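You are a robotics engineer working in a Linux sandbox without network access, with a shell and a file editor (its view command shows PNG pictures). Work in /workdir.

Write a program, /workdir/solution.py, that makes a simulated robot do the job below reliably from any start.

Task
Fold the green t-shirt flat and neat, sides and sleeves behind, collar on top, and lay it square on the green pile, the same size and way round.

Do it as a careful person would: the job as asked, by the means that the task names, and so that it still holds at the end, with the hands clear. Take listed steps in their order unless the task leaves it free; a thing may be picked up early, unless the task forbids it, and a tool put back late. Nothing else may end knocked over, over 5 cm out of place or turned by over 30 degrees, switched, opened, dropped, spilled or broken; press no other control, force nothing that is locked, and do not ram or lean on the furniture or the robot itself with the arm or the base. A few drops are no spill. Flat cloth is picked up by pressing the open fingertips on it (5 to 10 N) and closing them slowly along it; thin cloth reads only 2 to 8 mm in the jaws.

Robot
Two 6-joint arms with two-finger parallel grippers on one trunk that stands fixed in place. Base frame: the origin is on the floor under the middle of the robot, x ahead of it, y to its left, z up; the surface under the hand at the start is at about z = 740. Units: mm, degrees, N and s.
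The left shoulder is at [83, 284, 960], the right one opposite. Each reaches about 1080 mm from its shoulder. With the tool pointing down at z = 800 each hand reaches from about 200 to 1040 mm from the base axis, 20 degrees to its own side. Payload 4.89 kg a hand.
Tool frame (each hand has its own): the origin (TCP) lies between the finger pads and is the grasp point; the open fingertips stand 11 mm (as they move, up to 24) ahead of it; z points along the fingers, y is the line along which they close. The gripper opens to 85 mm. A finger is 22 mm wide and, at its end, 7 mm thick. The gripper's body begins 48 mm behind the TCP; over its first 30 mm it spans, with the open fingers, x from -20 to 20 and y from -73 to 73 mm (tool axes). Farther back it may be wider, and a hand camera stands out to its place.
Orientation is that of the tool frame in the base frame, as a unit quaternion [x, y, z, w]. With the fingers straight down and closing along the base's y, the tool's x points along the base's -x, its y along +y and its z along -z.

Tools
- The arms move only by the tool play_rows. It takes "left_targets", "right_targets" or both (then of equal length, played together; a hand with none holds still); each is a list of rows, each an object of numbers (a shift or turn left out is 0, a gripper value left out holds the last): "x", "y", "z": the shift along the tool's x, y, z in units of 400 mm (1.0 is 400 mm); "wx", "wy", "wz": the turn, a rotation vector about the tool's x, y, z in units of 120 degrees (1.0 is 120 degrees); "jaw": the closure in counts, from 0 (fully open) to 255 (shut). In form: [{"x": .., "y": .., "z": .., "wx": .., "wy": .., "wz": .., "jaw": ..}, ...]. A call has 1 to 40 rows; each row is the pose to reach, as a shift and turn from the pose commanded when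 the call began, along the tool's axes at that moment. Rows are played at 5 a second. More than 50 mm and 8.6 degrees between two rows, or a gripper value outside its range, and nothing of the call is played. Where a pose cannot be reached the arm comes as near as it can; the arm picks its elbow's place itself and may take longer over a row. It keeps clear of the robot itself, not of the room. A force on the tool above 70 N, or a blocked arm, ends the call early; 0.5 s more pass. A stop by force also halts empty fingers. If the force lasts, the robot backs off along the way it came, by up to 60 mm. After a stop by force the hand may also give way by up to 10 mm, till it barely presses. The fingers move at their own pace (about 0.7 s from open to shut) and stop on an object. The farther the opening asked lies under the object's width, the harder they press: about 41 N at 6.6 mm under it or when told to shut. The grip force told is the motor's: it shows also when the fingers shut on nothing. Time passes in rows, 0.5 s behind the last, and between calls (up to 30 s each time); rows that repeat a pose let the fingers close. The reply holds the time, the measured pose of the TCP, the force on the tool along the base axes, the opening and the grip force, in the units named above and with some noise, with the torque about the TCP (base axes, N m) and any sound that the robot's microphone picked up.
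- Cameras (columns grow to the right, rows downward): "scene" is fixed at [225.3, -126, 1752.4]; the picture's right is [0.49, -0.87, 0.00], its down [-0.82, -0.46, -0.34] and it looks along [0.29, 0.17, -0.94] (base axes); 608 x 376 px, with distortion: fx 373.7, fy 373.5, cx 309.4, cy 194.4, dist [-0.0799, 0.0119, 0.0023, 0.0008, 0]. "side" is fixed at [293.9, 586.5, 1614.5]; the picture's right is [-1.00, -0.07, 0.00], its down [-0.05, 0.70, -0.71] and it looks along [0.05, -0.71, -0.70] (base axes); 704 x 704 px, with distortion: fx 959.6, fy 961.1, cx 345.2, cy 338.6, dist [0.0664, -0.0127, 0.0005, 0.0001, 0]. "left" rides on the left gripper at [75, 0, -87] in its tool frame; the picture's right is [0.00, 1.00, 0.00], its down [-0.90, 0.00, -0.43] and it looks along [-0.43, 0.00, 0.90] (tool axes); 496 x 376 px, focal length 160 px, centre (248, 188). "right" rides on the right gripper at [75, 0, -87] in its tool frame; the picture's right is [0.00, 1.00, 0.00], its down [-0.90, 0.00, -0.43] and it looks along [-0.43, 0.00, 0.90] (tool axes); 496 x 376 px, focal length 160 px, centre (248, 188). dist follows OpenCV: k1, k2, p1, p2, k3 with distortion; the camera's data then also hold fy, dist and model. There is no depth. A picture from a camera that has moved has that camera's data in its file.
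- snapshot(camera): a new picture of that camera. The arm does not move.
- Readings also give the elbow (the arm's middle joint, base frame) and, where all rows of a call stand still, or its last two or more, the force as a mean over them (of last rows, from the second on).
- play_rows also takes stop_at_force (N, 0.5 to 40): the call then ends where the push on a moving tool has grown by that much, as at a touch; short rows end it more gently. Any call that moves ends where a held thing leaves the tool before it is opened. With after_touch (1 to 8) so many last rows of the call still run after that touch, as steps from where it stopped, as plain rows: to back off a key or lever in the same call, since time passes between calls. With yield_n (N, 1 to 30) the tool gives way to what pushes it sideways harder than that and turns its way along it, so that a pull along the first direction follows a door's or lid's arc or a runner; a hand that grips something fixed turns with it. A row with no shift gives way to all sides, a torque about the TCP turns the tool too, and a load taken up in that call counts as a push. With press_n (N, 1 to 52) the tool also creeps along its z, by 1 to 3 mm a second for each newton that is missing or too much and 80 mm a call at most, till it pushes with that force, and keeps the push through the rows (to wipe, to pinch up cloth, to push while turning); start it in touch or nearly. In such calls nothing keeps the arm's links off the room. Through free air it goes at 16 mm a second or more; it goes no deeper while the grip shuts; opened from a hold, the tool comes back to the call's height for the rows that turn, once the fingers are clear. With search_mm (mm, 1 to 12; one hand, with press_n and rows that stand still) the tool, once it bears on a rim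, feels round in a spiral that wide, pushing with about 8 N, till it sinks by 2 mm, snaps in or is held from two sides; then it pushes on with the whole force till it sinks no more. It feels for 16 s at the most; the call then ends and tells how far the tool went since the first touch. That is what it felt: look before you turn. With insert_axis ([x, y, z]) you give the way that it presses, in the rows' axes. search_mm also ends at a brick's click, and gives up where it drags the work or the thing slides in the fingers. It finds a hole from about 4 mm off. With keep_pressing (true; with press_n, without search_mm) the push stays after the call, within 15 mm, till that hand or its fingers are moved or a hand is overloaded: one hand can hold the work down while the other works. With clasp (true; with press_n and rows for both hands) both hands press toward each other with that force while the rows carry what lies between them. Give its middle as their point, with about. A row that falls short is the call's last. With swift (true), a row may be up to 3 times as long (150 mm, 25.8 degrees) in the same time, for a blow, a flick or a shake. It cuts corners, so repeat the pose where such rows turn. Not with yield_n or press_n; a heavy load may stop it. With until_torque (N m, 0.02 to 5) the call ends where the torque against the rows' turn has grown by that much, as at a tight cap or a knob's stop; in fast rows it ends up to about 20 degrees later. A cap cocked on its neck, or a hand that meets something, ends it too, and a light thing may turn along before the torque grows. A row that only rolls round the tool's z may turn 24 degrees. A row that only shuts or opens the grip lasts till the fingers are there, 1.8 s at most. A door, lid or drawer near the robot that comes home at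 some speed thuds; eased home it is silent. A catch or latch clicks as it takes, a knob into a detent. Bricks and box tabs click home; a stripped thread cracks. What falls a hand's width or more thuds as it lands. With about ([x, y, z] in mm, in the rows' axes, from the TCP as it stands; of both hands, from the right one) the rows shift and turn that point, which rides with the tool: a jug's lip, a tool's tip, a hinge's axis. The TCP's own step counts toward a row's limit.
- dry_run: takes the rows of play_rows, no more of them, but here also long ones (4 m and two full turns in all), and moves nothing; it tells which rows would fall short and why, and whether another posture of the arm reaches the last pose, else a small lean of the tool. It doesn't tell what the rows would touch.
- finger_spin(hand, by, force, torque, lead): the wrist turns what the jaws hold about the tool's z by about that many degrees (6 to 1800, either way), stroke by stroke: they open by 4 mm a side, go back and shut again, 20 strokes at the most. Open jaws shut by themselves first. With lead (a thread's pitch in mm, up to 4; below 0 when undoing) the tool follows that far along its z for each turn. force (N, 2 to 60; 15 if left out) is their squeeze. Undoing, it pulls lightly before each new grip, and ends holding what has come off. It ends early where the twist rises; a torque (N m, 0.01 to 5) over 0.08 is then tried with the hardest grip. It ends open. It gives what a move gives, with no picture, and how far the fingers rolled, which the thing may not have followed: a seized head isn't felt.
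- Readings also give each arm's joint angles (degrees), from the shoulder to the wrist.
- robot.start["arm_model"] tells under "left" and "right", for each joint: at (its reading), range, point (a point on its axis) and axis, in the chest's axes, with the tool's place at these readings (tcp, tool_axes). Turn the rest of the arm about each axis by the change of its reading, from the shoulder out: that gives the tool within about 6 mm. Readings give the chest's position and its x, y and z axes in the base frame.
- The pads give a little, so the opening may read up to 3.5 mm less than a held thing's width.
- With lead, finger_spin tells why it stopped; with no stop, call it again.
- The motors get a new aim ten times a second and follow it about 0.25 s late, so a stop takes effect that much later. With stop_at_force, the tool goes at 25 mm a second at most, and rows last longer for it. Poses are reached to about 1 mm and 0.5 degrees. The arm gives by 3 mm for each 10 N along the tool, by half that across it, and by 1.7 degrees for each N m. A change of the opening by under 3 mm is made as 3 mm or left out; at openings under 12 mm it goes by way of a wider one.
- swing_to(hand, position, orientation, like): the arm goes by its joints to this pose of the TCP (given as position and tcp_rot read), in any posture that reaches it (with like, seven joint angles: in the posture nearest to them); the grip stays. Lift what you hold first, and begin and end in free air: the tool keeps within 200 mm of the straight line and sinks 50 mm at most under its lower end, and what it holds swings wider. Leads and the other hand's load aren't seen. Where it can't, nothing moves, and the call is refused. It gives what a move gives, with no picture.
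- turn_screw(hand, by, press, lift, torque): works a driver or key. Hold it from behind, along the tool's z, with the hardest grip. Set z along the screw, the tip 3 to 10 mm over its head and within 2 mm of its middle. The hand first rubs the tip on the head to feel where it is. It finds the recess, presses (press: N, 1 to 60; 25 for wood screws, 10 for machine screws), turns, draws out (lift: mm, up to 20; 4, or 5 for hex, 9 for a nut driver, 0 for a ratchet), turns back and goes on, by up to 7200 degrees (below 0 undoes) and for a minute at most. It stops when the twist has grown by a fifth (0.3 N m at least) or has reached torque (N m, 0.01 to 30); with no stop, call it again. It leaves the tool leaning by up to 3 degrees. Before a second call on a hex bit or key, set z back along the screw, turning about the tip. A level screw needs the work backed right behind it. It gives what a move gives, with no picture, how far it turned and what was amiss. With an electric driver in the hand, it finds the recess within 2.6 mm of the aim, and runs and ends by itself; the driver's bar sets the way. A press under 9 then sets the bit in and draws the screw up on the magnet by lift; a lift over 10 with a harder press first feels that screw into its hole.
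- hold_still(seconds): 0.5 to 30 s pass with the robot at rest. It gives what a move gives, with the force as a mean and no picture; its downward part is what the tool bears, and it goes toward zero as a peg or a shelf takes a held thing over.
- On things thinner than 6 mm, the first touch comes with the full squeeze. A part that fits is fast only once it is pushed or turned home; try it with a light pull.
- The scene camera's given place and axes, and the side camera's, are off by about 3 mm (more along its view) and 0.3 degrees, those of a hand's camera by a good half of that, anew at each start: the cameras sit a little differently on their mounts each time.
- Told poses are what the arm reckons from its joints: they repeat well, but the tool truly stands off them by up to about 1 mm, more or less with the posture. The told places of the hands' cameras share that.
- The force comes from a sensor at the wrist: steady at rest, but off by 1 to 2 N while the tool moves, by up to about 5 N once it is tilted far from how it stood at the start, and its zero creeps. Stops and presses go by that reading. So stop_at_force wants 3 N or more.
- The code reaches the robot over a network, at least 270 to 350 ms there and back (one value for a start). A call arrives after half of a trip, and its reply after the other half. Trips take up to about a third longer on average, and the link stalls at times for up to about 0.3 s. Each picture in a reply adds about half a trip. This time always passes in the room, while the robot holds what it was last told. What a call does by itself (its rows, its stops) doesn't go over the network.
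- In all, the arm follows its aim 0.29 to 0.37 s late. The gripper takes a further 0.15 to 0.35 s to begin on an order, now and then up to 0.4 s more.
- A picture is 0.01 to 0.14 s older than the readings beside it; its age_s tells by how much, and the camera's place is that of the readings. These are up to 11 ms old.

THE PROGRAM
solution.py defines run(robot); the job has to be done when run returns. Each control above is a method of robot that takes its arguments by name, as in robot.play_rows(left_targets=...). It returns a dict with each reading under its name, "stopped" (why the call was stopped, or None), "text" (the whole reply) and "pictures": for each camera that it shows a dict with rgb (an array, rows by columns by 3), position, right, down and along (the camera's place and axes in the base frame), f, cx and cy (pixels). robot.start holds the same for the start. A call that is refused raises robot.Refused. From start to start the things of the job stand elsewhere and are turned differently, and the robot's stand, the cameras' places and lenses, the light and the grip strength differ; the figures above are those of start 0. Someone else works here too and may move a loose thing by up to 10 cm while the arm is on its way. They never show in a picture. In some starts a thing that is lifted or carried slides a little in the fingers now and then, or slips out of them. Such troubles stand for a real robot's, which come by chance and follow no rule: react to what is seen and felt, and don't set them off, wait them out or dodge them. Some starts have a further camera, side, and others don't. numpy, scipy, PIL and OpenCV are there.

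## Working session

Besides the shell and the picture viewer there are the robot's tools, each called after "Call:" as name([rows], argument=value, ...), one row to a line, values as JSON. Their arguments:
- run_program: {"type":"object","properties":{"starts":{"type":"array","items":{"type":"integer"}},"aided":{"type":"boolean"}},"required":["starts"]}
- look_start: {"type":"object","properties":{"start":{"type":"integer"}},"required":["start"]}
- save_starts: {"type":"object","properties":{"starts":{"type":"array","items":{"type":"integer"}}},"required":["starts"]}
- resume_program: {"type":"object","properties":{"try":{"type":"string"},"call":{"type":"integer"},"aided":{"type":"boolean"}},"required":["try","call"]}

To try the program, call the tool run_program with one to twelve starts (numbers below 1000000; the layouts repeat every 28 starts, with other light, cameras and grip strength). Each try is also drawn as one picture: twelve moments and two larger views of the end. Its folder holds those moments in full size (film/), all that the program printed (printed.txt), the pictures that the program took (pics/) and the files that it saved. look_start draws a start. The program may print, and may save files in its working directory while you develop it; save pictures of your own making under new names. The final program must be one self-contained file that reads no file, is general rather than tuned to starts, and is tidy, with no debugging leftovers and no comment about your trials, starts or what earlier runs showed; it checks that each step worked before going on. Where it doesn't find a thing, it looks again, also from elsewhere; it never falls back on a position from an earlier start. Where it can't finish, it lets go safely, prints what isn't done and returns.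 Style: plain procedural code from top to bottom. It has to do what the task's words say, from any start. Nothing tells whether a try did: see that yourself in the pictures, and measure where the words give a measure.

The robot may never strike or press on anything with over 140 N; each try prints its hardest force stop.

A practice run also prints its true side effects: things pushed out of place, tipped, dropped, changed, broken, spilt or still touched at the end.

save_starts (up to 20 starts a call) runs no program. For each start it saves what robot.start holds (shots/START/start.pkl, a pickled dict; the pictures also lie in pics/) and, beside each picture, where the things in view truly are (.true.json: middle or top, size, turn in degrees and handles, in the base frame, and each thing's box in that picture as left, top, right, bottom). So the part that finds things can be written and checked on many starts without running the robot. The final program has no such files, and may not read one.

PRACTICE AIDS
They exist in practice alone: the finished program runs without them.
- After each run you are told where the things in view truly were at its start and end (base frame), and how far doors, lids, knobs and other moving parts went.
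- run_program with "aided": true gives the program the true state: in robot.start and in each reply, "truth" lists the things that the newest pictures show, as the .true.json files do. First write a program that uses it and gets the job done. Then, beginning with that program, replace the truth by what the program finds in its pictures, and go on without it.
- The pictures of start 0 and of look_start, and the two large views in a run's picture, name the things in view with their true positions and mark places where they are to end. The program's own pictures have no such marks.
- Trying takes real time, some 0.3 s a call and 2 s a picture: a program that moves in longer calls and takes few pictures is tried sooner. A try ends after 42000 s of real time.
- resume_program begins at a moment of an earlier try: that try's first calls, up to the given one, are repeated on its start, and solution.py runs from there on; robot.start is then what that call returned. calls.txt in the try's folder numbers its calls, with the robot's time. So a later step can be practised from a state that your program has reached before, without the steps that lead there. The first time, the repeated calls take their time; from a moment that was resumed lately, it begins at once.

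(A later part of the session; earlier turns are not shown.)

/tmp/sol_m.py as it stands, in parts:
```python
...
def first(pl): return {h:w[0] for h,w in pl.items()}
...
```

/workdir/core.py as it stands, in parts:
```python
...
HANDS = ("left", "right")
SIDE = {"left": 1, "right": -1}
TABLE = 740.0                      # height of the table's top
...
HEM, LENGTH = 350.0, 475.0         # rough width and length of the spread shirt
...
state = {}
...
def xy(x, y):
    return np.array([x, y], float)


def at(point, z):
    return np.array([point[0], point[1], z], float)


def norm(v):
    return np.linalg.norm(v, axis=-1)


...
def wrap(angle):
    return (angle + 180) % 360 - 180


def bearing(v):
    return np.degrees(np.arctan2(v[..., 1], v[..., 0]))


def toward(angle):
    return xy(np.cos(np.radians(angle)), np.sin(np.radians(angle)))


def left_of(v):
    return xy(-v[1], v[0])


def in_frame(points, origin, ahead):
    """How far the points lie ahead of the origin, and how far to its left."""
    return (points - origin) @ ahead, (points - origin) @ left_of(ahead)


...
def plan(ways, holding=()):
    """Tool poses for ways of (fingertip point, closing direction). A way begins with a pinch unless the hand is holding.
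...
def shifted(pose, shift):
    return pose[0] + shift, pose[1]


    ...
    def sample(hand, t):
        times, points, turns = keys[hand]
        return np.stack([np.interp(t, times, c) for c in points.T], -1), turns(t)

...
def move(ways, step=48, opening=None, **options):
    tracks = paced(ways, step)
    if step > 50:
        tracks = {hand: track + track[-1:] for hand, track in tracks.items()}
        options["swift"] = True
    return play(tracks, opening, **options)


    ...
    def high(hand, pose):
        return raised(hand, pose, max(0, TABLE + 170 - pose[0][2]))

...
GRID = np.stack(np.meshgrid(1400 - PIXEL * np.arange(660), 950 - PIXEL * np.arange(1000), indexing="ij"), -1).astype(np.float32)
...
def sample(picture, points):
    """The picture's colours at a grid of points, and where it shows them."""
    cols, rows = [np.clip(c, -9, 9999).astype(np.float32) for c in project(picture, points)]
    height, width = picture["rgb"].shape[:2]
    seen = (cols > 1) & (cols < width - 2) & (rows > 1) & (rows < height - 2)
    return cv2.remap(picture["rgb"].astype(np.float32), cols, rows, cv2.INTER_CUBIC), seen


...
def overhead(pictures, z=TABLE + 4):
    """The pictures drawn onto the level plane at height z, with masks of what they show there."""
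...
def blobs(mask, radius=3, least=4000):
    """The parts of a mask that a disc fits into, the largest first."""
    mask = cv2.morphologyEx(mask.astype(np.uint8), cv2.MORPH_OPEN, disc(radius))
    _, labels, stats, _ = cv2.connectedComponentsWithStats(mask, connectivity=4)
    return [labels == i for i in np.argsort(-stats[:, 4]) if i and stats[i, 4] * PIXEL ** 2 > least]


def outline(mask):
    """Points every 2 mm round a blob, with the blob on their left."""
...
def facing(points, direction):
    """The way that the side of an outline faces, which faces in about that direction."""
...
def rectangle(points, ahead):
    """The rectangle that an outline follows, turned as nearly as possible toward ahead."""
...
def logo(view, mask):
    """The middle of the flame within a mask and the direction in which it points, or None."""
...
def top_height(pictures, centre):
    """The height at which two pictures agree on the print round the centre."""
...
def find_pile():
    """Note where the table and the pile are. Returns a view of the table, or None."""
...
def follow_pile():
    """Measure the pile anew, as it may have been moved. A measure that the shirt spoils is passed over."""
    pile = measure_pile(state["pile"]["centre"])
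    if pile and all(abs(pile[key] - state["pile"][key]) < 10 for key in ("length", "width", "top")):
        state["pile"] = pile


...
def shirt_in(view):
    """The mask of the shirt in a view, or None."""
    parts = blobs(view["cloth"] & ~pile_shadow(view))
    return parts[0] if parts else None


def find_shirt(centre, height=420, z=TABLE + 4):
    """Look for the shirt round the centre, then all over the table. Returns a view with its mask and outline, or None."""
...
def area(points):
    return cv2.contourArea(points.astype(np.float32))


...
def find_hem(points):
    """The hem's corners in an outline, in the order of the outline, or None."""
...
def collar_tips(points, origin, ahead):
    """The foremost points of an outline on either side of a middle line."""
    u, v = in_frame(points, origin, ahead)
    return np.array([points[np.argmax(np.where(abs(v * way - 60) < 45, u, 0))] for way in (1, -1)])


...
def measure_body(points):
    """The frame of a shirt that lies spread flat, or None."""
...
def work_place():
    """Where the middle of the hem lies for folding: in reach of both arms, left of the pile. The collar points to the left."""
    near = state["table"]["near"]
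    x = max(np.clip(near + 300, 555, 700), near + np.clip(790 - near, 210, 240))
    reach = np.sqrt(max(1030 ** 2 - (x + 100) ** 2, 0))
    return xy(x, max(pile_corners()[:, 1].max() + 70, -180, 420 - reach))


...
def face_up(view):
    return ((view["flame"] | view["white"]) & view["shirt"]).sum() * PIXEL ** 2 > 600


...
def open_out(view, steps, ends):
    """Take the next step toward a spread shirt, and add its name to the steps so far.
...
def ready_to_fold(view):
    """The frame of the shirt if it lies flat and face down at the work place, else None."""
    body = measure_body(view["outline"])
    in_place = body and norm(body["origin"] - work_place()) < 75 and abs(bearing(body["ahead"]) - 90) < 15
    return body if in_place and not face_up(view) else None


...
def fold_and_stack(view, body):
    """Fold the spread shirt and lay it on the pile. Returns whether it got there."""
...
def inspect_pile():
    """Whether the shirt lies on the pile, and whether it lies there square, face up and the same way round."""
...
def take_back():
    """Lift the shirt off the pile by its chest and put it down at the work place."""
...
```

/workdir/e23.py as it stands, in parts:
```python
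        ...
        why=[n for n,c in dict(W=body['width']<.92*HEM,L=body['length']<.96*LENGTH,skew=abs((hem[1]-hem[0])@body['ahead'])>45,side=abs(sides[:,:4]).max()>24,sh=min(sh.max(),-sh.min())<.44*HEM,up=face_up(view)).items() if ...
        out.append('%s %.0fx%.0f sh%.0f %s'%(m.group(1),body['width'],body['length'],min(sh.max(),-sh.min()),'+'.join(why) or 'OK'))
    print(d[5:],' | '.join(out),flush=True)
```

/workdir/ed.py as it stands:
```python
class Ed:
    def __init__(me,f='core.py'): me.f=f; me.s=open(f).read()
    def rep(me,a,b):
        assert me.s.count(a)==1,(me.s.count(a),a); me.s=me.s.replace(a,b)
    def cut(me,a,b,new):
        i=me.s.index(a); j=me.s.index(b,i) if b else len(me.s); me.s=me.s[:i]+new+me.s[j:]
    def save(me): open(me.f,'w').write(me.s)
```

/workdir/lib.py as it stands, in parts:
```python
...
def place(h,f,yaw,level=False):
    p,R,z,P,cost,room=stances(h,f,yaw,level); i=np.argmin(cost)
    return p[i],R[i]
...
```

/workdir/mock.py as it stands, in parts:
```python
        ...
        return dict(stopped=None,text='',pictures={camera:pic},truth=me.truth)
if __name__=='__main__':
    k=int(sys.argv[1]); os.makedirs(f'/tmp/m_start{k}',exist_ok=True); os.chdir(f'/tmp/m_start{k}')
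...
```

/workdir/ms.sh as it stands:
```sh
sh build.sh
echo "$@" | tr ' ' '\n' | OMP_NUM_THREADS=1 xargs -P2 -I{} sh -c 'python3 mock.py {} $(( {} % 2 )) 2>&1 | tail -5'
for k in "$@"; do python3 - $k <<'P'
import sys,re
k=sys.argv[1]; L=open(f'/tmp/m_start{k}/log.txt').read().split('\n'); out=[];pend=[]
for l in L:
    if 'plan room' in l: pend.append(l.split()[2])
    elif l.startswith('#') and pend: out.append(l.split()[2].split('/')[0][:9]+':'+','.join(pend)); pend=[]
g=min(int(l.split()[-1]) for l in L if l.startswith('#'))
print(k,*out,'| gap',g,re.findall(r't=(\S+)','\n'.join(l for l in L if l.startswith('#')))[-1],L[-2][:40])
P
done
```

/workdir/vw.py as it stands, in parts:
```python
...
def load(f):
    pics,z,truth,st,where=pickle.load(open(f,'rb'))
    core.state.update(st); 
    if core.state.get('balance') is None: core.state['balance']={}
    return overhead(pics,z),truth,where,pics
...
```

```bash
cd /workdir; awk 'length>130 {print NR": "length": "$0}' core.py; sed -n '/^def inspect_pile/,$p' core.py
```

```text
184: 145:                 choices[-1].append(([dict(first, turn=first["turn"] - turn)] + steps, np.maximum(twist - 165, 0).sum() / 8 + twist.mean() / 100))
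870: 142:     move({hand: [shifted(state["pose"][hand], SIDE[hand] * outward * (spans[1] - spans[0] + 90) / 2)] for hand in HANDS}, 10, stop_at_force=3)
951: 137:                      (xy((top[0] + place[0]) / 2, top[1] - 110), TABLE + 400, skew), (xy(place[0], top[1] - 300), TABLE + 250, skew / 2),
991: 140:         ways[hand] = [(at(grip + inward * reach * (1 - np.cos(a)), TABLE + 2 + 0.8 * reach * np.sin(a) + land * a / np.pi), bearing(inward))
1056: 135:     """Lift the folded shirt by its fold and lay it on the pile, collar first, which turns it face up. Returns whether it got there."""
1065: 142:             (hang - 12 - sooner, hang + 25), (hang - 20 - sooner, hang - 15), (0.52 * hang, 0.62 * hang), (35, 60), (0, 20), (2 - depth, 20))]
1067: 133:                             + [(at(c + way * (half + 3) * toward(a), z), a + 90) for c, z, a in keys] for hand, way in SIDE.items()})
def inspect_pile():
    """Whether the shirt lies on the pile, and whether it lies there square, face up and the same way round."""
    pile = state["pile"]
    pictures = look_at_pile(pile["centre"])
    view = overhead(pictures[1:], pile["top"] + 12)
    parts = blobs(view["cloth"], 3, 25000)
    if not parts:
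        return False, False
    part = min(parts, key=lambda part: norm(GRID[part].mean(0) - pile["centre"]))
    mark = logo(view, part)
    there = top_height(pictures, pile["flame"]) > pile["top"] + 4
    if not (there and mark):
        return there, False
    points, size = outline(part), xy(pile["length"], pile["width"])
    offsets = np.array(in_frame(points, pile["centre"], pile["ahead"]))
    low, high = offsets.min(1), offsets.max(1)
    within = (np.maximum(high, -low) < size / 2 + [28, 25]).all() and (high - low < size + [37, 30]).all()
    box = rectangle(points, pile["ahead"])
    sticks_out = abs(np.array(in_frame(points, box["centre"], box["ahead"]))).max(1) - xy(box["length"], box["width"]) / 2
    collar = in_frame(collar_tips(points, *mark).mean(0), pile["centre"], pile["ahead"])[1]
    centred = abs(collar) < 26 and abs(collar - (low[1] + high[1]) / 2) < 22 and norm(mark[0] - pile["flame"]) < 40
    return True, bool(within and sticks_out.max() < 15 and centred and mark[1] @ pile["ahead"] > 0.9)


def take_back():
    """Lift the shirt off the pile by its chest and put it down at the work place."""
    pile = state["pile"]
    chest, closing, high = pile["centre"] + 30 * pile["ahead"], bearing(pile["ahead"]), pile["top"] + 430
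    poses, _ = plan({"right": [(at(chest, pile["top"] + 16), closing), (at(chest, high), closing),
                               (at(work_place() + xy(-50, 170), high), closing)]})
    travel({"left": rest_pose("left")})
    if pinch(poses):
        carry(poses)
    set_down()


# ---------------------------------------------------------------- the job

def do_job():
    """Look at the shirt and take the step that it needs, until it lies on the pile. Returns what isn't done, or None."""
    view = find_pile()
    if not view:
        return "the pile wasn't found, so the shirt is neither folded nor stacked"
    mask = shirt_in(view)
    centre = work_place() + xy(0, LENGTH / 2) if mask is None else GRID[mask].mean(0).astype(float)
    steps, ends = [], None
    for steps_left in range(STEPS, -1, -1):
        view = find_shirt(centre)
        if not view:
            return "the shirt wasn't found, so it isn't folded and stacked"
        body = ready_to_fold(view)
        if body:
            steps, ends = [], None
            if fold_and_stack(view, body):
                there, neat = inspect_pile()
                if neat:
                    return None
                if there and steps_left < 9:   # too few are left to spread and fold it anew
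                    return "the shirt is on the pile, but not neat and square"
                if there:
                    take_back()
        elif steps_left:
            ends = open_out(view, steps, ends)
        follow_pile()
        centre = work_place() + xy(0, LENGTH / 2)
    return "the shirt could not be spread and folded, so it isn't on the pile"


def run(robot):
    state.update(robot=robot, reading=robot.start, camera={}, balance={}, doubt=False, misses=0)
    state["pose"] = {hand: measured(hand) for hand in HANDS}
    for hand in HANDS:
        look(hand, robot.start["pictures"].get(hand))
    undone = do_job()
    travel({hand: rest_pose(hand) for hand in HANDS})
    print(f"Not done: {undone}." if undone else "The shirt lies folded on the pile.")
```

```bash
cd /workdir; cat > edit17b.py <<'E'
from ed import Ed
e=Ed()
e.rep('''                choices[-1].append(([dict(first, turn=first["turn"] - turn)] + steps, np.maximum(twist - 165, 0).sum() / 8 + twist.mean() / 100))
''','''                strain = np.maximum(twist - 165, 0).sum() / 8 + twist.mean() / 100
                choices[-1].append(([dict(first, turn=first["turn"] - turn)] + steps, strain))
''')
e.rep('''    outward = at(toward(lift[-1][2]), 0)
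    move({hand: [shifted(state["pose"][hand], SIDE[hand] * outward * (spans[1] - spans[0] + 90) / 2)] for hand in HANDS}, 10, stop_at_force=3)
''','''    outward = at(toward(lift[-1][2]), 0) * (spans[1] - spans[0] + 90) / 2
    move({hand: [shifted(state["pose"][hand], SIDE[hand] * outward)] for hand in HANDS}, 10, stop_at_force=3)
''')
e.rep('''                     (xy((top[0] + place[0]) / 2, top[1] - 110), TABLE + 400, skew), (xy(place[0], top[1] - 300), TABLE + 250, skew / 2),
''','''                     (xy((top[0] + place[0]) / 2, top[1] - 110), TABLE + 400, skew),
                     (xy(place[0], top[1] - 300), TABLE + 250, skew / 2),
''')
e.rep('''        ways[hand] = [(at(grip + inward * reach * (1 - np.cos(a)), TABLE + 2 + 0.8 * reach * np.sin(a) + land * a / np.pi), bearing(inward))
                      for a in np.radians(np.arange(0, 181, 30))]
        ways[hand].append((ways[hand][-1][0] + at(12 * inward, 0), bearing(inward)))
''','''        arc = [at(grip + inward * reach * (1 - np.cos(a)), TABLE + 2 + 0.8 * reach * np.sin(a) + land * a / np.pi)
               for a in np.radians(np.arange(0, 181, 30))]
        ways[hand] = [(point, bearing(inward)) for point in arc + [arc[-1] + at(12 * inward, 0)]]
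''')
e.rep('''    """Lift the folded shirt by its fold and lay it on the pile, collar first, which turns it face up. Returns whether it got there."""''',
'''    """Lift the folded shirt by its fold and lay it on the pile collar first, so face up. Returns whether it got there."""''')
e.cut('''        keys += [(final + toward(goal - 89)''','''        if room > -8:''','''        descent = [(hang - 12 - sooner, hang + 25), (hang - 20 - sooner, hang - 15), (0.52 * hang, 0.62 * hang),
                   (35, 60), (0, 20), (2 - depth, 20)]
        keys += [(final + toward(goal - 89) * out, top + z, goal) for out, z in descent]
        poses, room = plan({hand: [(at(middle + way * half * toward(line), TABLE + 4), line + 90)]
                            + [(at(c + way * (half + 3) * toward(a), z), a + 90) for c, z, a in keys]
                            for hand, way in SIDE.items()})
''')
e.cut('''        view = find_shirt(centre)
        if not view:
            return "the shirt wasn't''','''        follow_pile()
        centre = work_place()''','''        view = find_shirt(centre)
        body = view and ready_to_fold(view)
        if view and not body:
            ends = open_out(view, steps, ends) if steps_left else None
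        else:
            steps, ends = [], None
            if not view or fold_and_stack(view, body):     # a shirt that isn't on the table may lie on the pile
                there, neat = inspect_pile()
                if neat:
                    return None
                if not (there or view):
                    return "the shirt wasn't found, so it isn't folded and stacked"
                if there and steps_left < 9:               # too few are left to spread and fold it anew
                    return "the shirt is on the pile, but not neat and square"
                if there:
                    take_back()
''')
e.save()
E
python3 edit17b.py; cp /tmp/m_start15/log.txt /tmp/old15.txt; cp /tmp/m_start1/log.txt /tmp/old1.txt; time sh ms.sh 1 15 2>&1 | cut -c1-300; for k in 1 15; do diff <(sed 's/\[[0-9]*s\]//' /tmp/old$k.txt) <(sed 's/\[[0-9]*s\]//' /tmp/m_start$k/log.txt) | wc -l; tail -1 /tmp/m_start$k/log.txt; done; cp core.py core_017.py; cp core.py solution.py
```

```text
1 draw_out:30 draw_out:20 lay_by_he:17 lay_by_he:19 fold_side:28 fold_side:29 fold_hem:23 carry_to_:20 take_back:90 draw_out:30 draw_out:80 draw_out:30 draw_out:20 lay_by_he:17 lay_by_he:19 fold_side:28 fold_side:29 fold_hem:23 carry_to_:20 take_back:90 draw_out:30 draw_out:80 draw_out:30 draw_out:2
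15 draw_out:40 draw_out:43 lay_by_he:-999,-22,11 lay_by_he:-999,-22,11 fold_side:60 fold_side:21 fold_hem:25 carry_to_:23 take_back:20 draw_out:22 draw_out:80 draw_out:40 draw_out:36 lay_by_he:-999,-22,11 lay_by_he:-999,-22,11 fold_side:60 fold_side:22 fold_hem:21 carry_to_:23 | gap 29 449.2 The shi
0
Not done: the shirt is on the pile, but not neat and square.
0
The shirt lies folded on the pile.
real	1m26.096s
user	2m12.570s
sys	0m1.587s
```

Call:
run_program(starts=[400,401,402,403,404,405,406,407,408,409,410,411])

```text
start 400: the program ran to its end; ended at 271 s after 110 calls; force stops 0; side effects: none; picture: runs/017_start400/film.png
truly, at the start (base frame, mm): green t-shirt middle [461.0, 93.0, 766.0], its own corners (two of the hem, then the upper outer ends) [[406.0, 72.0, 746.0], [434.0, 118.0, 742.0], [470.0, 59.0, 741.0], [465.0, 239.0, 747.0]], the middle of its top edge [503.0, 130.0, 742.0], 21% lying open; folded green t-shirt middle [483.0, -262.0, 771.0], turned -113.0 degrees; folded green t-shirt middle [478.0, -265.0, 750.0], turned -115.0 degrees
truly, at the end (base frame, mm): green t-shirt middle [491.0, -264.0, 796.0], its own corners (two of the hem, then the upper outer ends) [[592.0, -259.0, 784.0], [542.0, -350.0, 791.0], [486.0, -321.0, 798.0], [535.0, -272.0, 786.0]], the middle of its top edge [604.0, -304.0, 765.0], 26% lying open; folded green t-shirt middle [483.0, -262.0, 771.0], turned -113.0 degrees; folded green t-shirt middle [478.0, -265.0, 750.0], turned -115.0 degrees
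The shirt lies folded on the pile.

start 401: the program ran to its end; ended at 611 s after 237 calls; force stops 0; side effects: none; picture: runs/017_start401/film.png
truly, at the start (base frame, mm): green t-shirt middle [474.0, -42.0, 766.0], its own corners (two of the hem, then the upper outer ends) [[415.0, -43.0, 746.0], [457.0, -9.0, 742.0], [471.0, -77.0, 741.0], [527.0, 94.0, 747.0]], the middle of its top edge [526.0, -21.0, 742.0], 21% lying open; folded green t-shirt middle [457.0, -395.0, 771.0], turned -93.0 degrees; folded green t-shirt middle [454.0, -406.0, 750.0], turned -95.0 degrees
truly, at the end (base frame, mm): green t-shirt middle [454.0, -394.0, 797.0], its own corners (two of the hem, then the upper outer ends) [[558.0, -355.0, 789.0], [548.0, -466.0, 794.0], [527.0, -388.0, 803.0], [495.0, -451.0, 809.0]], the middle of its top edge [567.0, -391.0, 785.0], 25% lying open; folded green t-shirt middle [457.0, -395.0, 771.0], turned -93.0 degrees; folded green t-shirt middle [454.0, -406.0, 750.0], turned -95.0 degrees
The shirt lies folded on the pile.

start 402: the program ran to its end; ended at 239 s after 94 calls; force stops 0; side effects: none; picture: runs/017_start402/film.png
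truly, at the start (base frame, mm): green t-shirt middle [631.0, -44.0, 766.0], its own corners (two of the hem, then the upper outer ends) [[571.0, -43.0, 746.0], [614.0, -11.0, 742.0], [627.0, -79.0, 741.0], [689.0, 90.0, 747.0]], the middle of its top edge [683.0, -26.0, 742.0], 21% lying open; folded green t-shirt middle [659.0, -412.0, 771.0], turned -62.0 degrees; folded green t-shirt middle [662.0, -419.0, 750.0], turned -65.0 degrees
truly, at the end (base frame, mm): green t-shirt middle [659.0, -424.0, 796.0], its own corners (two of the hem, then the upper outer ends) [[714.0, -348.0, 783.0], [782.0, -451.0, 788.0], [709.0, -384.0, 790.0], [723.0, -453.0, 800.0]], the middle of its top edge [777.0, -381.0, 783.0], 28% lying open; folded green t-shirt middle [659.0, -412.0, 771.0], turned -62.0 degrees; folded green t-shirt middle [662.0, -419.0, 750.0], turned -65.0 degrees
The shirt lies folded on the pile.

start 403: the program ran to its end; ended at 475 s after 180 calls; force stops 0; side effects: none; picture: runs/017_start403/film.png
truly, at the start (base frame, mm): green t-shirt middle [597.0, 30.0, 766.0], its own corners (two of the hem, then the upper outer ends) [[539.0, 18.0, 746.0], [573.0, 59.0, 742.0], [601.0, -4.0, 741.0], [623.0, 174.0, 747.0]], the middle of its top edge [644.0, 60.0, 742.0], 20% lying open; folded green t-shirt middle [648.0, -232.0, 771.0], turned -105.0 degrees; folded green t-shirt middle [643.0, -241.0, 750.0], turned -108.0 degrees
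truly, at the end (base frame, mm): green t-shirt middle [652.0, -234.0, 797.0], its own corners (two of the hem, then the upper outer ends) [[752.0, -211.0, 796.0], [717.0, -318.0, 791.0], [679.0, -231.0, 786.0], [691.0, -248.0, 810.0]], the middle of its top edge [774.0, -248.0, 777.0], 27% lying open; folded green t-shirt middle [648.0, -232.0, 771.0], turned -105.0 degrees; folded green t-shirt middle [643.0, -241.0, 750.0], turned -108.0 degrees
The shirt lies folded on the pile.

start 404: the program ran to its end; ended at 263 s after 108 calls; force stops 0; side effects: none; picture: runs/017_start404/film.png
truly, at the start (base frame, mm): green t-shirt middle [747.0, 117.0, 766.0], its own corners (two of the hem, then the upper outer ends) [[695.0, 86.0, 746.0], [715.0, 136.0, 742.0], [761.0, 85.0, 741.0], [725.0, 261.0, 747.0]], the middle of its top edge [781.0, 160.0, 742.0], 20% lying open; folded green t-shirt middle [698.0, -286.0, 771.0], turned -109.0 degrees; folded green t-shirt middle [694.0, -292.0, 750.0], turned -111.0 degrees
truly, at the end (base frame, mm): green t-shirt middle [697.0, -287.0, 796.0], its own corners (two of the hem, then the upper outer ends) [[811.0, -291.0, 783.0], [773.0, -413.0, 790.0], [700.0, -324.0, 795.0], [751.0, -304.0, 818.0]], the middle of its top edge [810.0, -305.0, 787.0], 25% lying open; folded green t-shirt middle [698.0, -286.0, 771.0], turned -109.0 degrees; folded green t-shirt middle [694.0, -292.0, 750.0], turned -111.0 degrees
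The shirt lies folded on the pile.

start 405: the program ran to its end; ended at 1005 s after 396 calls; force stops 0; side effects: none; picture: runs/017_start405/film.png
truly, at the start (base frame, mm): green t-shirt middle [720.0, 30.0, 766.0], its own corners (two of the hem, then the upper outer ends) [[661.0, 21.0, 746.0], [698.0, 60.0, 742.0], [721.0, -5.0, 741.0], [755.0, 172.0, 747.0]], the middle of its top edge [768.0, 57.0, 742.0], 20% lying open; folded green t-shirt middle [777.0, -309.0, 771.0], turned -107.0 degrees; folded green t-shirt middle [773.0, -316.0, 750.0], turned -110.0 degrees
truly, at the end (base frame, mm): green t-shirt middle [774.0, -310.0, 797.0], its own corners (two of the hem, then the upper outer ends) [[897.0, -286.0, 788.0], [835.0, -409.0, 792.0], [816.0, -337.0, 789.0], [793.0, -370.0, 806.0]], the middle of its top edge [887.0, -364.0, 782.0], 28% lying open
The shirt lies folded on the pile.

start 406: the program ran to its end; ended at 572 s after 223 calls; force stops 0; side effects: none; picture: runs/017_start406/film.png
truly, at the start (base frame, mm): green t-shirt middle [590.0, 167.0, 766.0], its own corners (two of the hem, then the upper outer ends) [[548.0, 126.0, 746.0], [555.0, 179.0, 742.0], [612.0, 140.0, 741.0], [536.0, 303.0, 747.0]], the middle of its top edge [614.0, 217.0, 742.0], 20% lying open; folded green t-shirt middle [641.0, -230.0, 771.0], turned -72.0 degrees
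truly, at the end (base frame, mm): green t-shirt middle [627.0, -236.0, 795.0], its own corners (two of the hem, then the upper outer ends) [[701.0, -144.0, 783.0], [747.0, -256.0, 787.0], [650.0, -246.0, 796.0], [640.0, -169.0, 802.0]], the middle of its top edge [744.0, -200.0, 783.0], 28% lying open; folded green t-shirt middle [641.0, -230.0, 771.0], turned -72.0 degrees; folded green t-shirt middle [643.0, -232.0, 750.0], turned -74.0 degrees
The shirt lies folded on the pile.

start 407: the program ran to its end; ended at 1253 s after 471 calls; force stops 0; side effects: none; picture: runs/017_start407/film.png
truly, at the start (base frame, mm): green t-shirt middle [472.0, 232.0, 766.0], its own corners (two of the hem, then the upper outer ends) [[414.0, 217.0, 746.0], [446.0, 260.0, 742.0], [477.0, 198.0, 741.0], [490.0, 377.0, 747.0]], the middle of its top edge [517.0, 265.0, 742.0], 20% lying open; folded green t-shirt middle [500.0, -120.0, 771.0], turned -75.0 degrees; folded green t-shirt middle [503.0, -122.0, 750.0], turned -77.0 degrees
truly, at the end (base frame, mm): green t-shirt middle [487.0, -114.0, 797.0], its own corners (two of the hem, then the upper outer ends) [[561.0, -47.0, 783.0], [585.0, -139.0, 787.0], [531.0, -83.0, 787.0], [510.0, -79.0, 788.0]], the middle of its top edge [606.0, -44.0, 779.0], 27% lying open
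Not done: the shirt is on the pile, but not neat and square.

start 408: the program ran to its end; ended at 594 s after 225 calls; force stops 0; side effects: none; picture: runs/017_start408/film.png
truly, at the start (base frame, mm): green t-shirt middle [406.0, -13.0, 766.0], its own corners (two of the hem, then the upper outer ends) [[354.0, -43.0, 746.0], [374.0, 7.0, 742.0], [420.0, -45.0, 741.0], [385.0, 131.0, 747.0]], the middle of its top edge [440.0, 30.0, 742.0], 21% lying open; folded green t-shirt middle [565.0, -277.0, 771.0], turned -59.0 degrees; folded green t-shirt middle [568.0, -285.0, 750.0], turned -61.0 degrees
truly, at the end (base frame, mm): green t-shirt middle [561.0, -279.0, 796.0], its own corners (two of the hem, then the upper outer ends) [[612.0, -182.0, 788.0], [676.0, -316.0, 788.0], [596.0, -329.0, 795.0], [629.0, -209.0, 798.0]], the middle of its top edge [677.0, -224.0, 781.0], 28% lying open; folded green t-shirt middle [565.0, -277.0, 771.0], turned -59.0 degrees; folded green t-shirt middle [568.0, -285.0, 750.0], turned -61.0 degrees
The shirt lies folded on the pile.

start 409: the program ran to its end; ended at 663 s after 251 calls; force stops 0; side effects: none; picture: runs/017_start409/film.png
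truly, at the start (base frame, mm): green t-shirt middle [443.0, -71.0, 766.0], its own corners (two of the hem, then the upper outer ends) [[384.0, -78.0, 746.0], [422.0, -40.0, 742.0], [444.0, -106.0, 741.0], [482.0, 70.0, 747.0]], the middle of its top edge [492.0, -45.0, 742.0], 20% lying open; folded green t-shirt middle [416.0, -391.0, 771.0], turned -68.0 degrees; folded green t-shirt middle [418.0, -396.0, 750.0], turned -70.0 degrees
truly, at the end (base frame, mm): green t-shirt middle [400.0, -387.0, 797.0], its own corners (two of the hem, then the upper outer ends) [[483.0, -301.0, 794.0], [504.0, -377.0, 799.0], [414.0, -317.0, 792.0], [464.0, -394.0, 813.0]], the middle of its top edge [501.0, -335.0, 794.0], 24% lying open; folded green t-shirt middle [416.0, -391.0, 771.0], turned -68.0 degrees; folded green t-shirt middle [418.0, -396.0, 750.0], turned -70.0 degrees
The shirt lies folded on the pile.

start 410: the program ran to its end; ended at 280 s after 110 calls; force stops 0; side effects: none; picture: runs/017_start410/film.png
truly, at the start (base frame, mm): green t-shirt middle [427.0, 59.0, 766.0], its own corners (two of the hem, then the upper outer ends) [[385.0, 15.0, 746.0], [391.0, 69.0, 742.0], [449.0, 32.0, 741.0], [366.0, 192.0, 747.0]], the middle of its top edge [448.0, 110.0, 742.0], 20% lying open; folded green t-shirt middle [485.0, -265.0, 771.0], turned -82.0 degrees; folded green t-shirt middle [487.0, -267.0, 750.0], turned -84.0 degrees
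truly, at the end (base frame, mm): green t-shirt middle [483.0, -259.0, 797.0], its own corners (two of the hem, then the upper outer ends) [[575.0, -175.0, 784.0], [587.0, -297.0, 786.0], [509.0, -258.0, 787.0], [535.0, -285.0, 813.0]], the middle of its top edge [601.0, -240.0, 782.0], 27% lying open; folded green t-shirt middle [484.0, -265.0, 771.0], turned -82.0 degrees; folded green t-shirt middle [487.0, -267.0, 750.0], turned -84.0 degrees
The shirt lies folded on the pile.

start 411: the program ran to its end; ended at 1367 s after 531 calls; force stops 0; side effects: none; picture: runs/017_start411/film.png
truly, at the start (base frame, mm): green t-shirt middle [517.0, 11.0, 766.0], its own corners (two of the hem, then the upper outer ends) [[459.0, -5.0, 746.0], [491.0, 39.0, 742.0], [522.0, -23.0, 741.0], [533.0, 157.0, 747.0]], the middle of its top edge [561.0, 45.0, 742.0], 20% lying open; folded green t-shirt middle [433.0, -369.0, 771.0], turned -72.0 degrees; folded green t-shirt middle [436.0, -370.0, 750.0], turned -74.0 degrees
truly, at the end (base frame, mm): green t-shirt middle [729.0, 71.0, 747.0], its own corners (two of the hem, then the upper outer ends) [[525.0, -135.0, 744.0], [471.0, 209.0, 751.0], [800.0, 304.0, 741.0], [826.0, -153.0, 743.0]], the middle of its top edge [806.0, 108.0, 742.0], 78% lying open; folded green t-shirt middle [433.0, -369.0, 771.0], turned -72.0 degrees; folded green t-shirt middle [436.0, -370.0, 750.0], turned -74.0 degrees
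Not done: the shirt could not be spread and folded, so it isn't on the pile.
```

```bash
cd /workdir; for d in runs/017*; do echo $d $(tail -1 $d/calls.txt) $(ls $d/pics/*.png | wc -l) $(stat -c %y $d/film.png | cut -c12-19); done; ls runs/017_start411/pics | head -20; cat runs/017_start411/pics/002_left.json; cmp core.py solution.py
```

```text
runs/017_start400 110 270.7 s play_rows 41 00:00:00
runs/017_start401 237 611.3 s play_rows 78 00:00:00
runs/017_start402 94 239.2 s play_rows 36 00:00:00
runs/017_start403 180 474.8 s play_rows 61 00:00:00
runs/017_start404 108 263.2 s play_rows 40 00:00:00
runs/017_start405 396 1005.0 s play_rows 125 00:00:00
runs/017_start406 223 571.9 s play_rows 75 00:00:00
runs/017_start407 471 1253.0 s play_rows 144 00:00:00
runs/017_start408 225 593.3 s play_rows 76 00:00:00
runs/017_start409 251 662.4 s play_rows 82 00:00:00
runs/017_start410 110 280.0 s play_rows 41 00:00:00
runs/017_start411 531 1366.9 s play_rows 162 00:00:00
000_left.json
000_left.png
000_right.json
000_right.png
000_scene.json
000_scene.png
000_side.json
000_side.png
002_left.json
002_left.png
003_right.json
003_right.png
006_left.json
006_left.png
007_right.json
007_right.png
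009_right.json
009_right.png
012_right.json
012_right.png
{"position": [561.2, 280.9, 1360.3], "right": [-1.0, -0.0034, -0.0015], "down": [-0.0037, 0.9171, 0.3987], "along": [0.0001, 0.3987, -0.9171], "f": 160.3, "cx": 248.0, "cy": 188.0, "age_s": 0.114}
```

View /workdir/runs/017_start411/film.png

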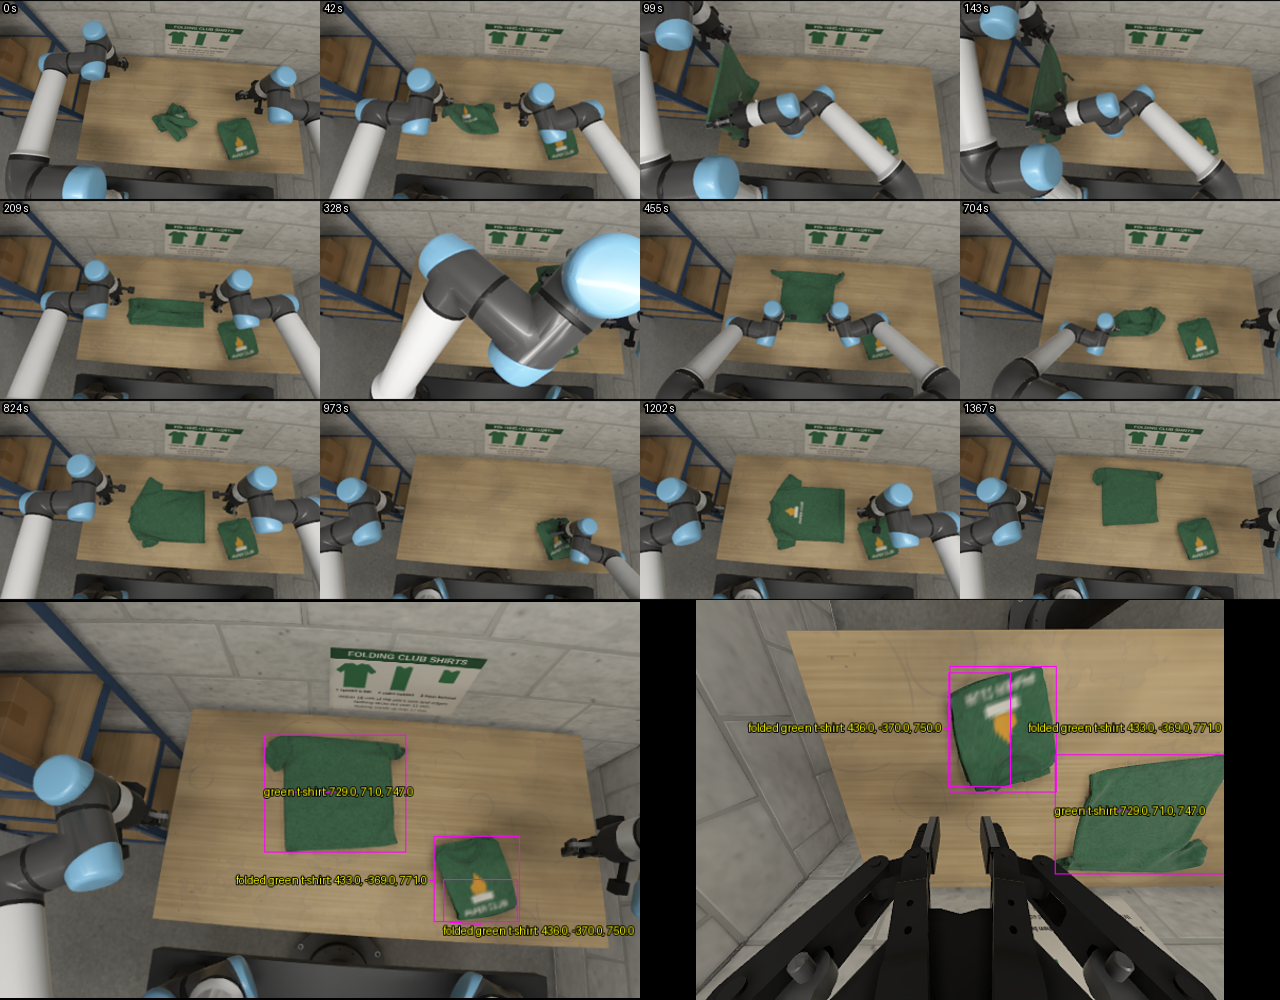

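```bash
cd /workdir; cat > rp.py <<'E'
"""Rebuild what a clean run saw from its pics folder."""
import glob,json,re,os,pickle,numpy as np,cv2,core
from core import *
def pics_of(d):
    out=[]
    for f in sorted(glob.glob(d+'/pics/*.json'),key=lambda f:int(os.path.basename(f).split('_')[0])):
        n,name=os.path.basename(f)[:-5].split('_')[:2]
        if int(n)==0 or name not in HANDS: continue
        p=json.load(open(f)); p['whole']=cv2.imread(f[:-4]+'png')[...,::-1].copy(); p['rgb']=p['whole'][:216]; p['name']=name; p['n']=int(n); out.append(p)
    return out
def start(d):
    P=pics_of(d); it=iter(P); state.clear(); state.update(balance={},misses=0,camera={})
    core.travel=lambda *a,**k:True; core.viewpoint=lambda *a:None; core.look=lambda hand,picture=None: next(it)
    assert find_pile(); return list(it)
def events(d):
    P=start(d); i=0; E=[]; c=state['pile']['centre']
    over=lambda p: norm(np.array(p['position'][:2])-c)<40 and p['name']=='right' and abs(p['position'][2]-TABLE-390)<25
    while i<len(P):
        a,b=P[i],P[min(i+1,len(P)-1)]
        if a['name']=='left' and b['name']=='right' and b['n']==a['n']+1: E.append(('survey',[a,b])); i+=2
        elif a['name']=='right' and b is not a and over(b) and b['n']-a['n']<=3: E.append(('pile',[a,b])); i+=2
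        else: E.append(('one',[a])); i+=1
    return E
def tile(pics,c,a,z,txt,half=160,S=1.25,box=None):
    r=np.arange(half,-half,-1/S); g=np.stack(np.meshgrid(r,r,indexing='ij'),-1)@np.array([a,left_of(a)])+c
    pts=np.dstack([g,np.full(g.shape[:2],z)]).astype(np.float32); im=np.zeros(pts.shape,np.float32); best=np.full(g.shape[:2],np.inf)
    for p in pics:
        col,seen=sample(p,pts); col=col*state['balance'].get(p['name'],1); cost=norm(g-np.array(p['position'][:2])); t=seen&(cost<best); im[t]=col[t]; best[t]=cost[t]
    im=np.clip(im*1.55,0,255).astype(np.uint8)[...,::-1].copy(); h=im.shape[0]//2
    if box: cv2.rectangle(im,(int(h-box[1]/2*S),int(h-box[0]/2*S)),(int(h+box[1]/2*S),int(h+box[0]/2*S)),(0,255,255))
    cv2.putText(im,txt,(4,14),0,.45,(255,255,255),1); return im
def judge(pics):
    pile=state['pile']; c=pile['centre']; view=overhead(pics[1:],pile['top']+12)
    part=min(blobs(view['cloth'],3,25000),key=lambda p:norm(GRID[p].mean(0)-c)); points=outline(part); mark=logo(view,part)
    if not mark: return ['nomark'],''
    box=rectangle(points,pile['ahead']); out=abs(np.array(in_frame(points,box['centre'],box['ahead']))).max(1)-xy(box['length'],box['width'])/2
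    off=np.array(in_frame(points,c,pile['ahead'])); low,high=off.min(1),off.max(1); size=xy(pile['length'],pile['width'])
    col=in_frame(collar_tips(points,*mark).mean(0),c,pile['ahead'])[1]; rel=col-(low[1]+high[1])/2; fl=in_frame(mark[0],pile['flame'],pile['ahead'])
    why=[w for w,b in dict(edge=(np.maximum(high,-low)>size/2+[28,25]).any(),size=(high-low>size+[37,30]).any(),out=out.max()>15,col=abs(col)>26,rel=abs(rel)>22,flame=norm(mark[0]-pile['flame'])>40,dir=mark[1]@pile['ahead']<.9).items() if b]
    return why,'u %4.0f %3.0f v %4.0f %3.0f W %3.0f out %2.0f %2.0f col %3.0f rel %3.0f flame %3.0f %3.0f turn %3.0f'%(low[0],high[0],low[1],high[1],high[1]-low[1],*out,col,rel,*fl,wrap(bearing(box['ahead'])-bearing(pile['ahead'])))
if __name__=='__main__':
    import sys
    for d in sys.argv[1:]:
        E=events(d); pile=state['pile']; seq=[]; last=None; T=[]; rec=[]
        for kind,pics in E:
            if kind=='survey':
                z=TABLE+4; view=overhead(pics,z); m=shirt_in(view); hgt=pics[0]['position'][2]-TABLE
                if m is None: seq.append('none'); continue
                view.update(shirt=m,outline=outline(m)); b=measure_body(view['outline'])
                tag='READY' if hgt>390 and ready_to_fold(view) else 'pk' if hgt<320 else 'fs' if hgt<390 else ('flat' if b else 'hem' if find_hem(view['outline']) else 'a')+('^' if face_up(view) else '')+'%.0f'%(100*area(view['outline'])/HEM/LENGTH)
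                seq.append(tag); rec.append((tag,pics))
            if kind=='pile' and top_height(pics,pile['flame'])>pile['top']+4:
                why,txt=judge(pics); seq.append('\n     PILE@%d %s %s\n    '%(pics[1]['n'],txt,why)); rec.append(('PILE '+' '.join(why),pics))
        print(d,'pile',np.round(pile['centre']),'%.0f'%bearing(pile['ahead']),'%.0fx%.0f'%(pile['length'],pile['width']),'work',np.round(work_place()),'\n    ',*seq,flush=True)
        pickle.dump((rec,{k:state[k] for k in('table','pile','balance')}),open('/tmp/rp_'+d.split('/')[1]+'.pkl','wb'))
E
python3 - <<'E'
import pickle
print([p['rgb'].shape for p in pickle.load(open('/workdir/runs/016_start127/v05.pkl','rb'))[0]])
E
ls -d runs/017* | OMP_NUM_THREADS=1 xargs -P2 -n1 python3 rp.py
```

```text
[(196, 496, 3)]
runs/017_start400 pile [ 481. -265.] -23 232x209 work [555. -53.] 
     a20 hem55 hem97 READY fs fs pk 
     PILE@138 u -110 132 v  -98 109 W 207 out  8  5 col   9 rel   4 flame  34   3 turn   2 []
    
runs/017_start401 pile [ 455. -399.] -3 230x208 work [ 555. -180.] 
     a20 hem^72 READY fs fs pk 
     PILE@120 u -115 133 v -106 107 W 213 out 14  8 col -23 rel -23 flame  19 -11 turn  -1 ['rel']
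     a^17 a29 a^54 hem76 flat^99 READY fs fs pk 
     PILE@280 u -118 125 v -103 113 W 216 out 11  8 col  13 rel   8 flame  11  -8 turn   2 []
    
runs/017_start402 pile [ 660. -418.] 28 231x210 work [ 636. -180.] 
     a20 hem^66 hem103 fs pk 
     PILE@121 u -122 132 v -120 107 W 227 out 11 10 col -23 rel -17 flame   8 -24 turn  -2 []
    
runs/017_start404 pile [ 694. -286.] -19 232x209 work [730. -80.] 
     a20 a56 hem95 READY fs fs pk 
     PILE@137 u -120 123 v -109 111 W 220 out 10 12 col  22 rel  21 flame   7  10 turn   1 []
    
runs/017_start403 pile [ 646. -236.] -16 232x210 work [686. -33.] 
     a20 hem^73 hem101 hem101 a101 hem88 hem^98 READY fs fs pk 
     PILE@217 u -114 139 v -101 109 W 210 out 11  5 col  22 rel  18 flame  23   7 turn   2 []
    
runs/017_start406 pile [ 635. -235.] 18 232x210 work [636. -29.] 
     a20 hem^71 hem95 READY fs fs pk 
     PILE@140 u -131 133 v  -98 133 W 231 out 10 10 col  47 rel  29 flame   8   9 turn   5 ['edge', 'col', 'rel']
     a^18 a^56 hem76 READY fs fs pk 
     PILE@266 u -128 124 v -111 114 W 225 out 12  8 col  -2 rel  -4 flame   5   4 turn   0 []
    
runs/017_start405 pile [ 774. -309.] -18 232x209 work [ 782. -104.] 
     a20 hem61 READY fs fs pk 
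     PILE@120 u -118 124 v -124 115 W 239 out  9 12 col -41 rel -36 flame -10 -22 turn  -3 ['col', 'rel']
     a15 hem33 a^66 a^68 hem77 flat^102 READY fs fs pk 
     PILE@297 u -126 126 v -103 113 W 216 out  8 12 col  35 rel  30 flame  11  13 turn   1 ['col', 'rel']
     a13 a31 a^76 hem77 flat^100 READY fs fs pk 
     PILE@449 u -120 126 v -118 103 W 221 out  6  9 col -17 rel  -9 flame  18 -12 turn  -4 []
    
runs/017_start408 pile [ 564. -283.] 31 232x210 work [555. -63.] 
     a20 hem55 READY fs fs pk 
     PILE@122 u -128 128 v  -98 135 W 233 out  7 11 col  34 rel  15 flame  10   8 turn   5 ['edge', 'col']
     a^21 hem^62 hem88 hem92 READY fs fs pk 
     PILE@270 u -119 132 v -103 117 W 220 out 10  8 col -12 rel -19 flame  25   5 turn   1 []
    
runs/017_start407 pile [ 495. -123.] 15 232x210 work [555.  78.] 
     a19 hem56 hem93 READY fs fs pk 
     PILE@140 u -127 117 v  -98 129 W 227 out  4  4 col  60 rel  44 flame   1  17 turn   4 ['col', 'rel']
     a^23 a^69 hem74 hem84 hem88 hem86 hem60 hem^84 hem^88 a^14 a18 hem^31 a^41 a57 a62 a60 hem64 hem92 READY fs fs pk 
     PILE@528 u -133 134 v  -98 124 W 222 out 11  5 col  49 rel  36 flame  11  28 turn   4 ['col', 'rel']
    
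runs/017_start409 pile [ 412. -393.] 22 232x210 work [ 555. -180.] 
     a19 hem60 READY fs pk 
     PILE@121 u -121 121 v -110 110 W 221 out  8  8 col -24 rel -24 flame   4 -27 turn  -0 ['rel']
     a^17 a41 a62 a^73 flat^103 READY fs fs pk 
     PILE@296 u -126 113 v  -98 116 W 214 out  6  9 col  24 rel  15 flame  -4   0 turn   2 []
    
runs/017_start410 pile [ 482. -269.] 8 232x210 work [555. -79.] 
     a21 hem^72 hem100 READY fs fs pk 
     PILE@140 u -117 129 v -100 122 W 223 out  7  7 col   9 rel  -2 flame  14 -13 turn   3 []
    
runs/017_start411 pile [ 433. -372.] 18 231x210 work [ 555. -166.] 
     a20 hem^79 hem101 READY fs fs pk 
     PILE@139 u -120 129 v -100 118 W 218 out  9  8 col  39 rel  30 flame  16  14 turn   3 ['col', 'rel']
     a^18 a35 a73 hem75 READY fs fs pk 
     PILE@281 u -118 140 v  -98 130 W 229 out  7  7 col  36 rel  20 flame  19  20 turn   3 ['edge', 'col']
     a^17 a30 a56 hem^78 READY fs fs fs pk 
     PILE@426 u -117 131 v -100 124 W 223 out  9  5 col  34 rel  22 flame   8  25 turn   3 ['col', 'rel']
     a^19 a32 a67 a^74 hem76 flat^103 hem103 hem103 hem85
```

```bash
cd /workdir; sed -i 's/\[:216\]/[:196]/' rp.py; cat > e28.py <<'E'
from rp import *
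import sys
T=[]
for k in sys.argv[2:]:
    rec,st=pickle.load(open(f'/tmp/rp_{sys.argv[1]}_start{k}.pkl','rb')); state.update(st); pile=state['pile']
    for i,(tag,pics) in enumerate(rec):
        if tag.startswith('PILE'):
            pk=rec[i-1][1]; view=overhead(pk,TABLE+12); pts=outline(shirt_in(view)); r=rectangle(pts,xy(0,1)); a=-facing(pts,xy(0,-1))
            T.append(np.hstack([tile(pk,r['centre'],a,TABLE+14,f'{k} W{r["width"]:.0f} L{r["length"]:.0f}',box=(244,215),S=1),
               tile(pics[1:],pile['centre']+3*pile['ahead']+3*left_of(pile['ahead']),pile['ahead'],795,tag,box=(244,215),S=1)]))
while len(T)%3: T.append(T[0]*0)
rows=[np.hstack(T[i:i+3]) for i in range(0,len(T),3)]
for n in range(0,len(rows),4): cv2.imwrite(f'pics/e28_{n//4}.png',np.vstack(rows[n:n+4]))
E
python3 e28.py 017 400 401 402 403 404 405 406 407 408 409 410 411
```

```text
(no output)
```

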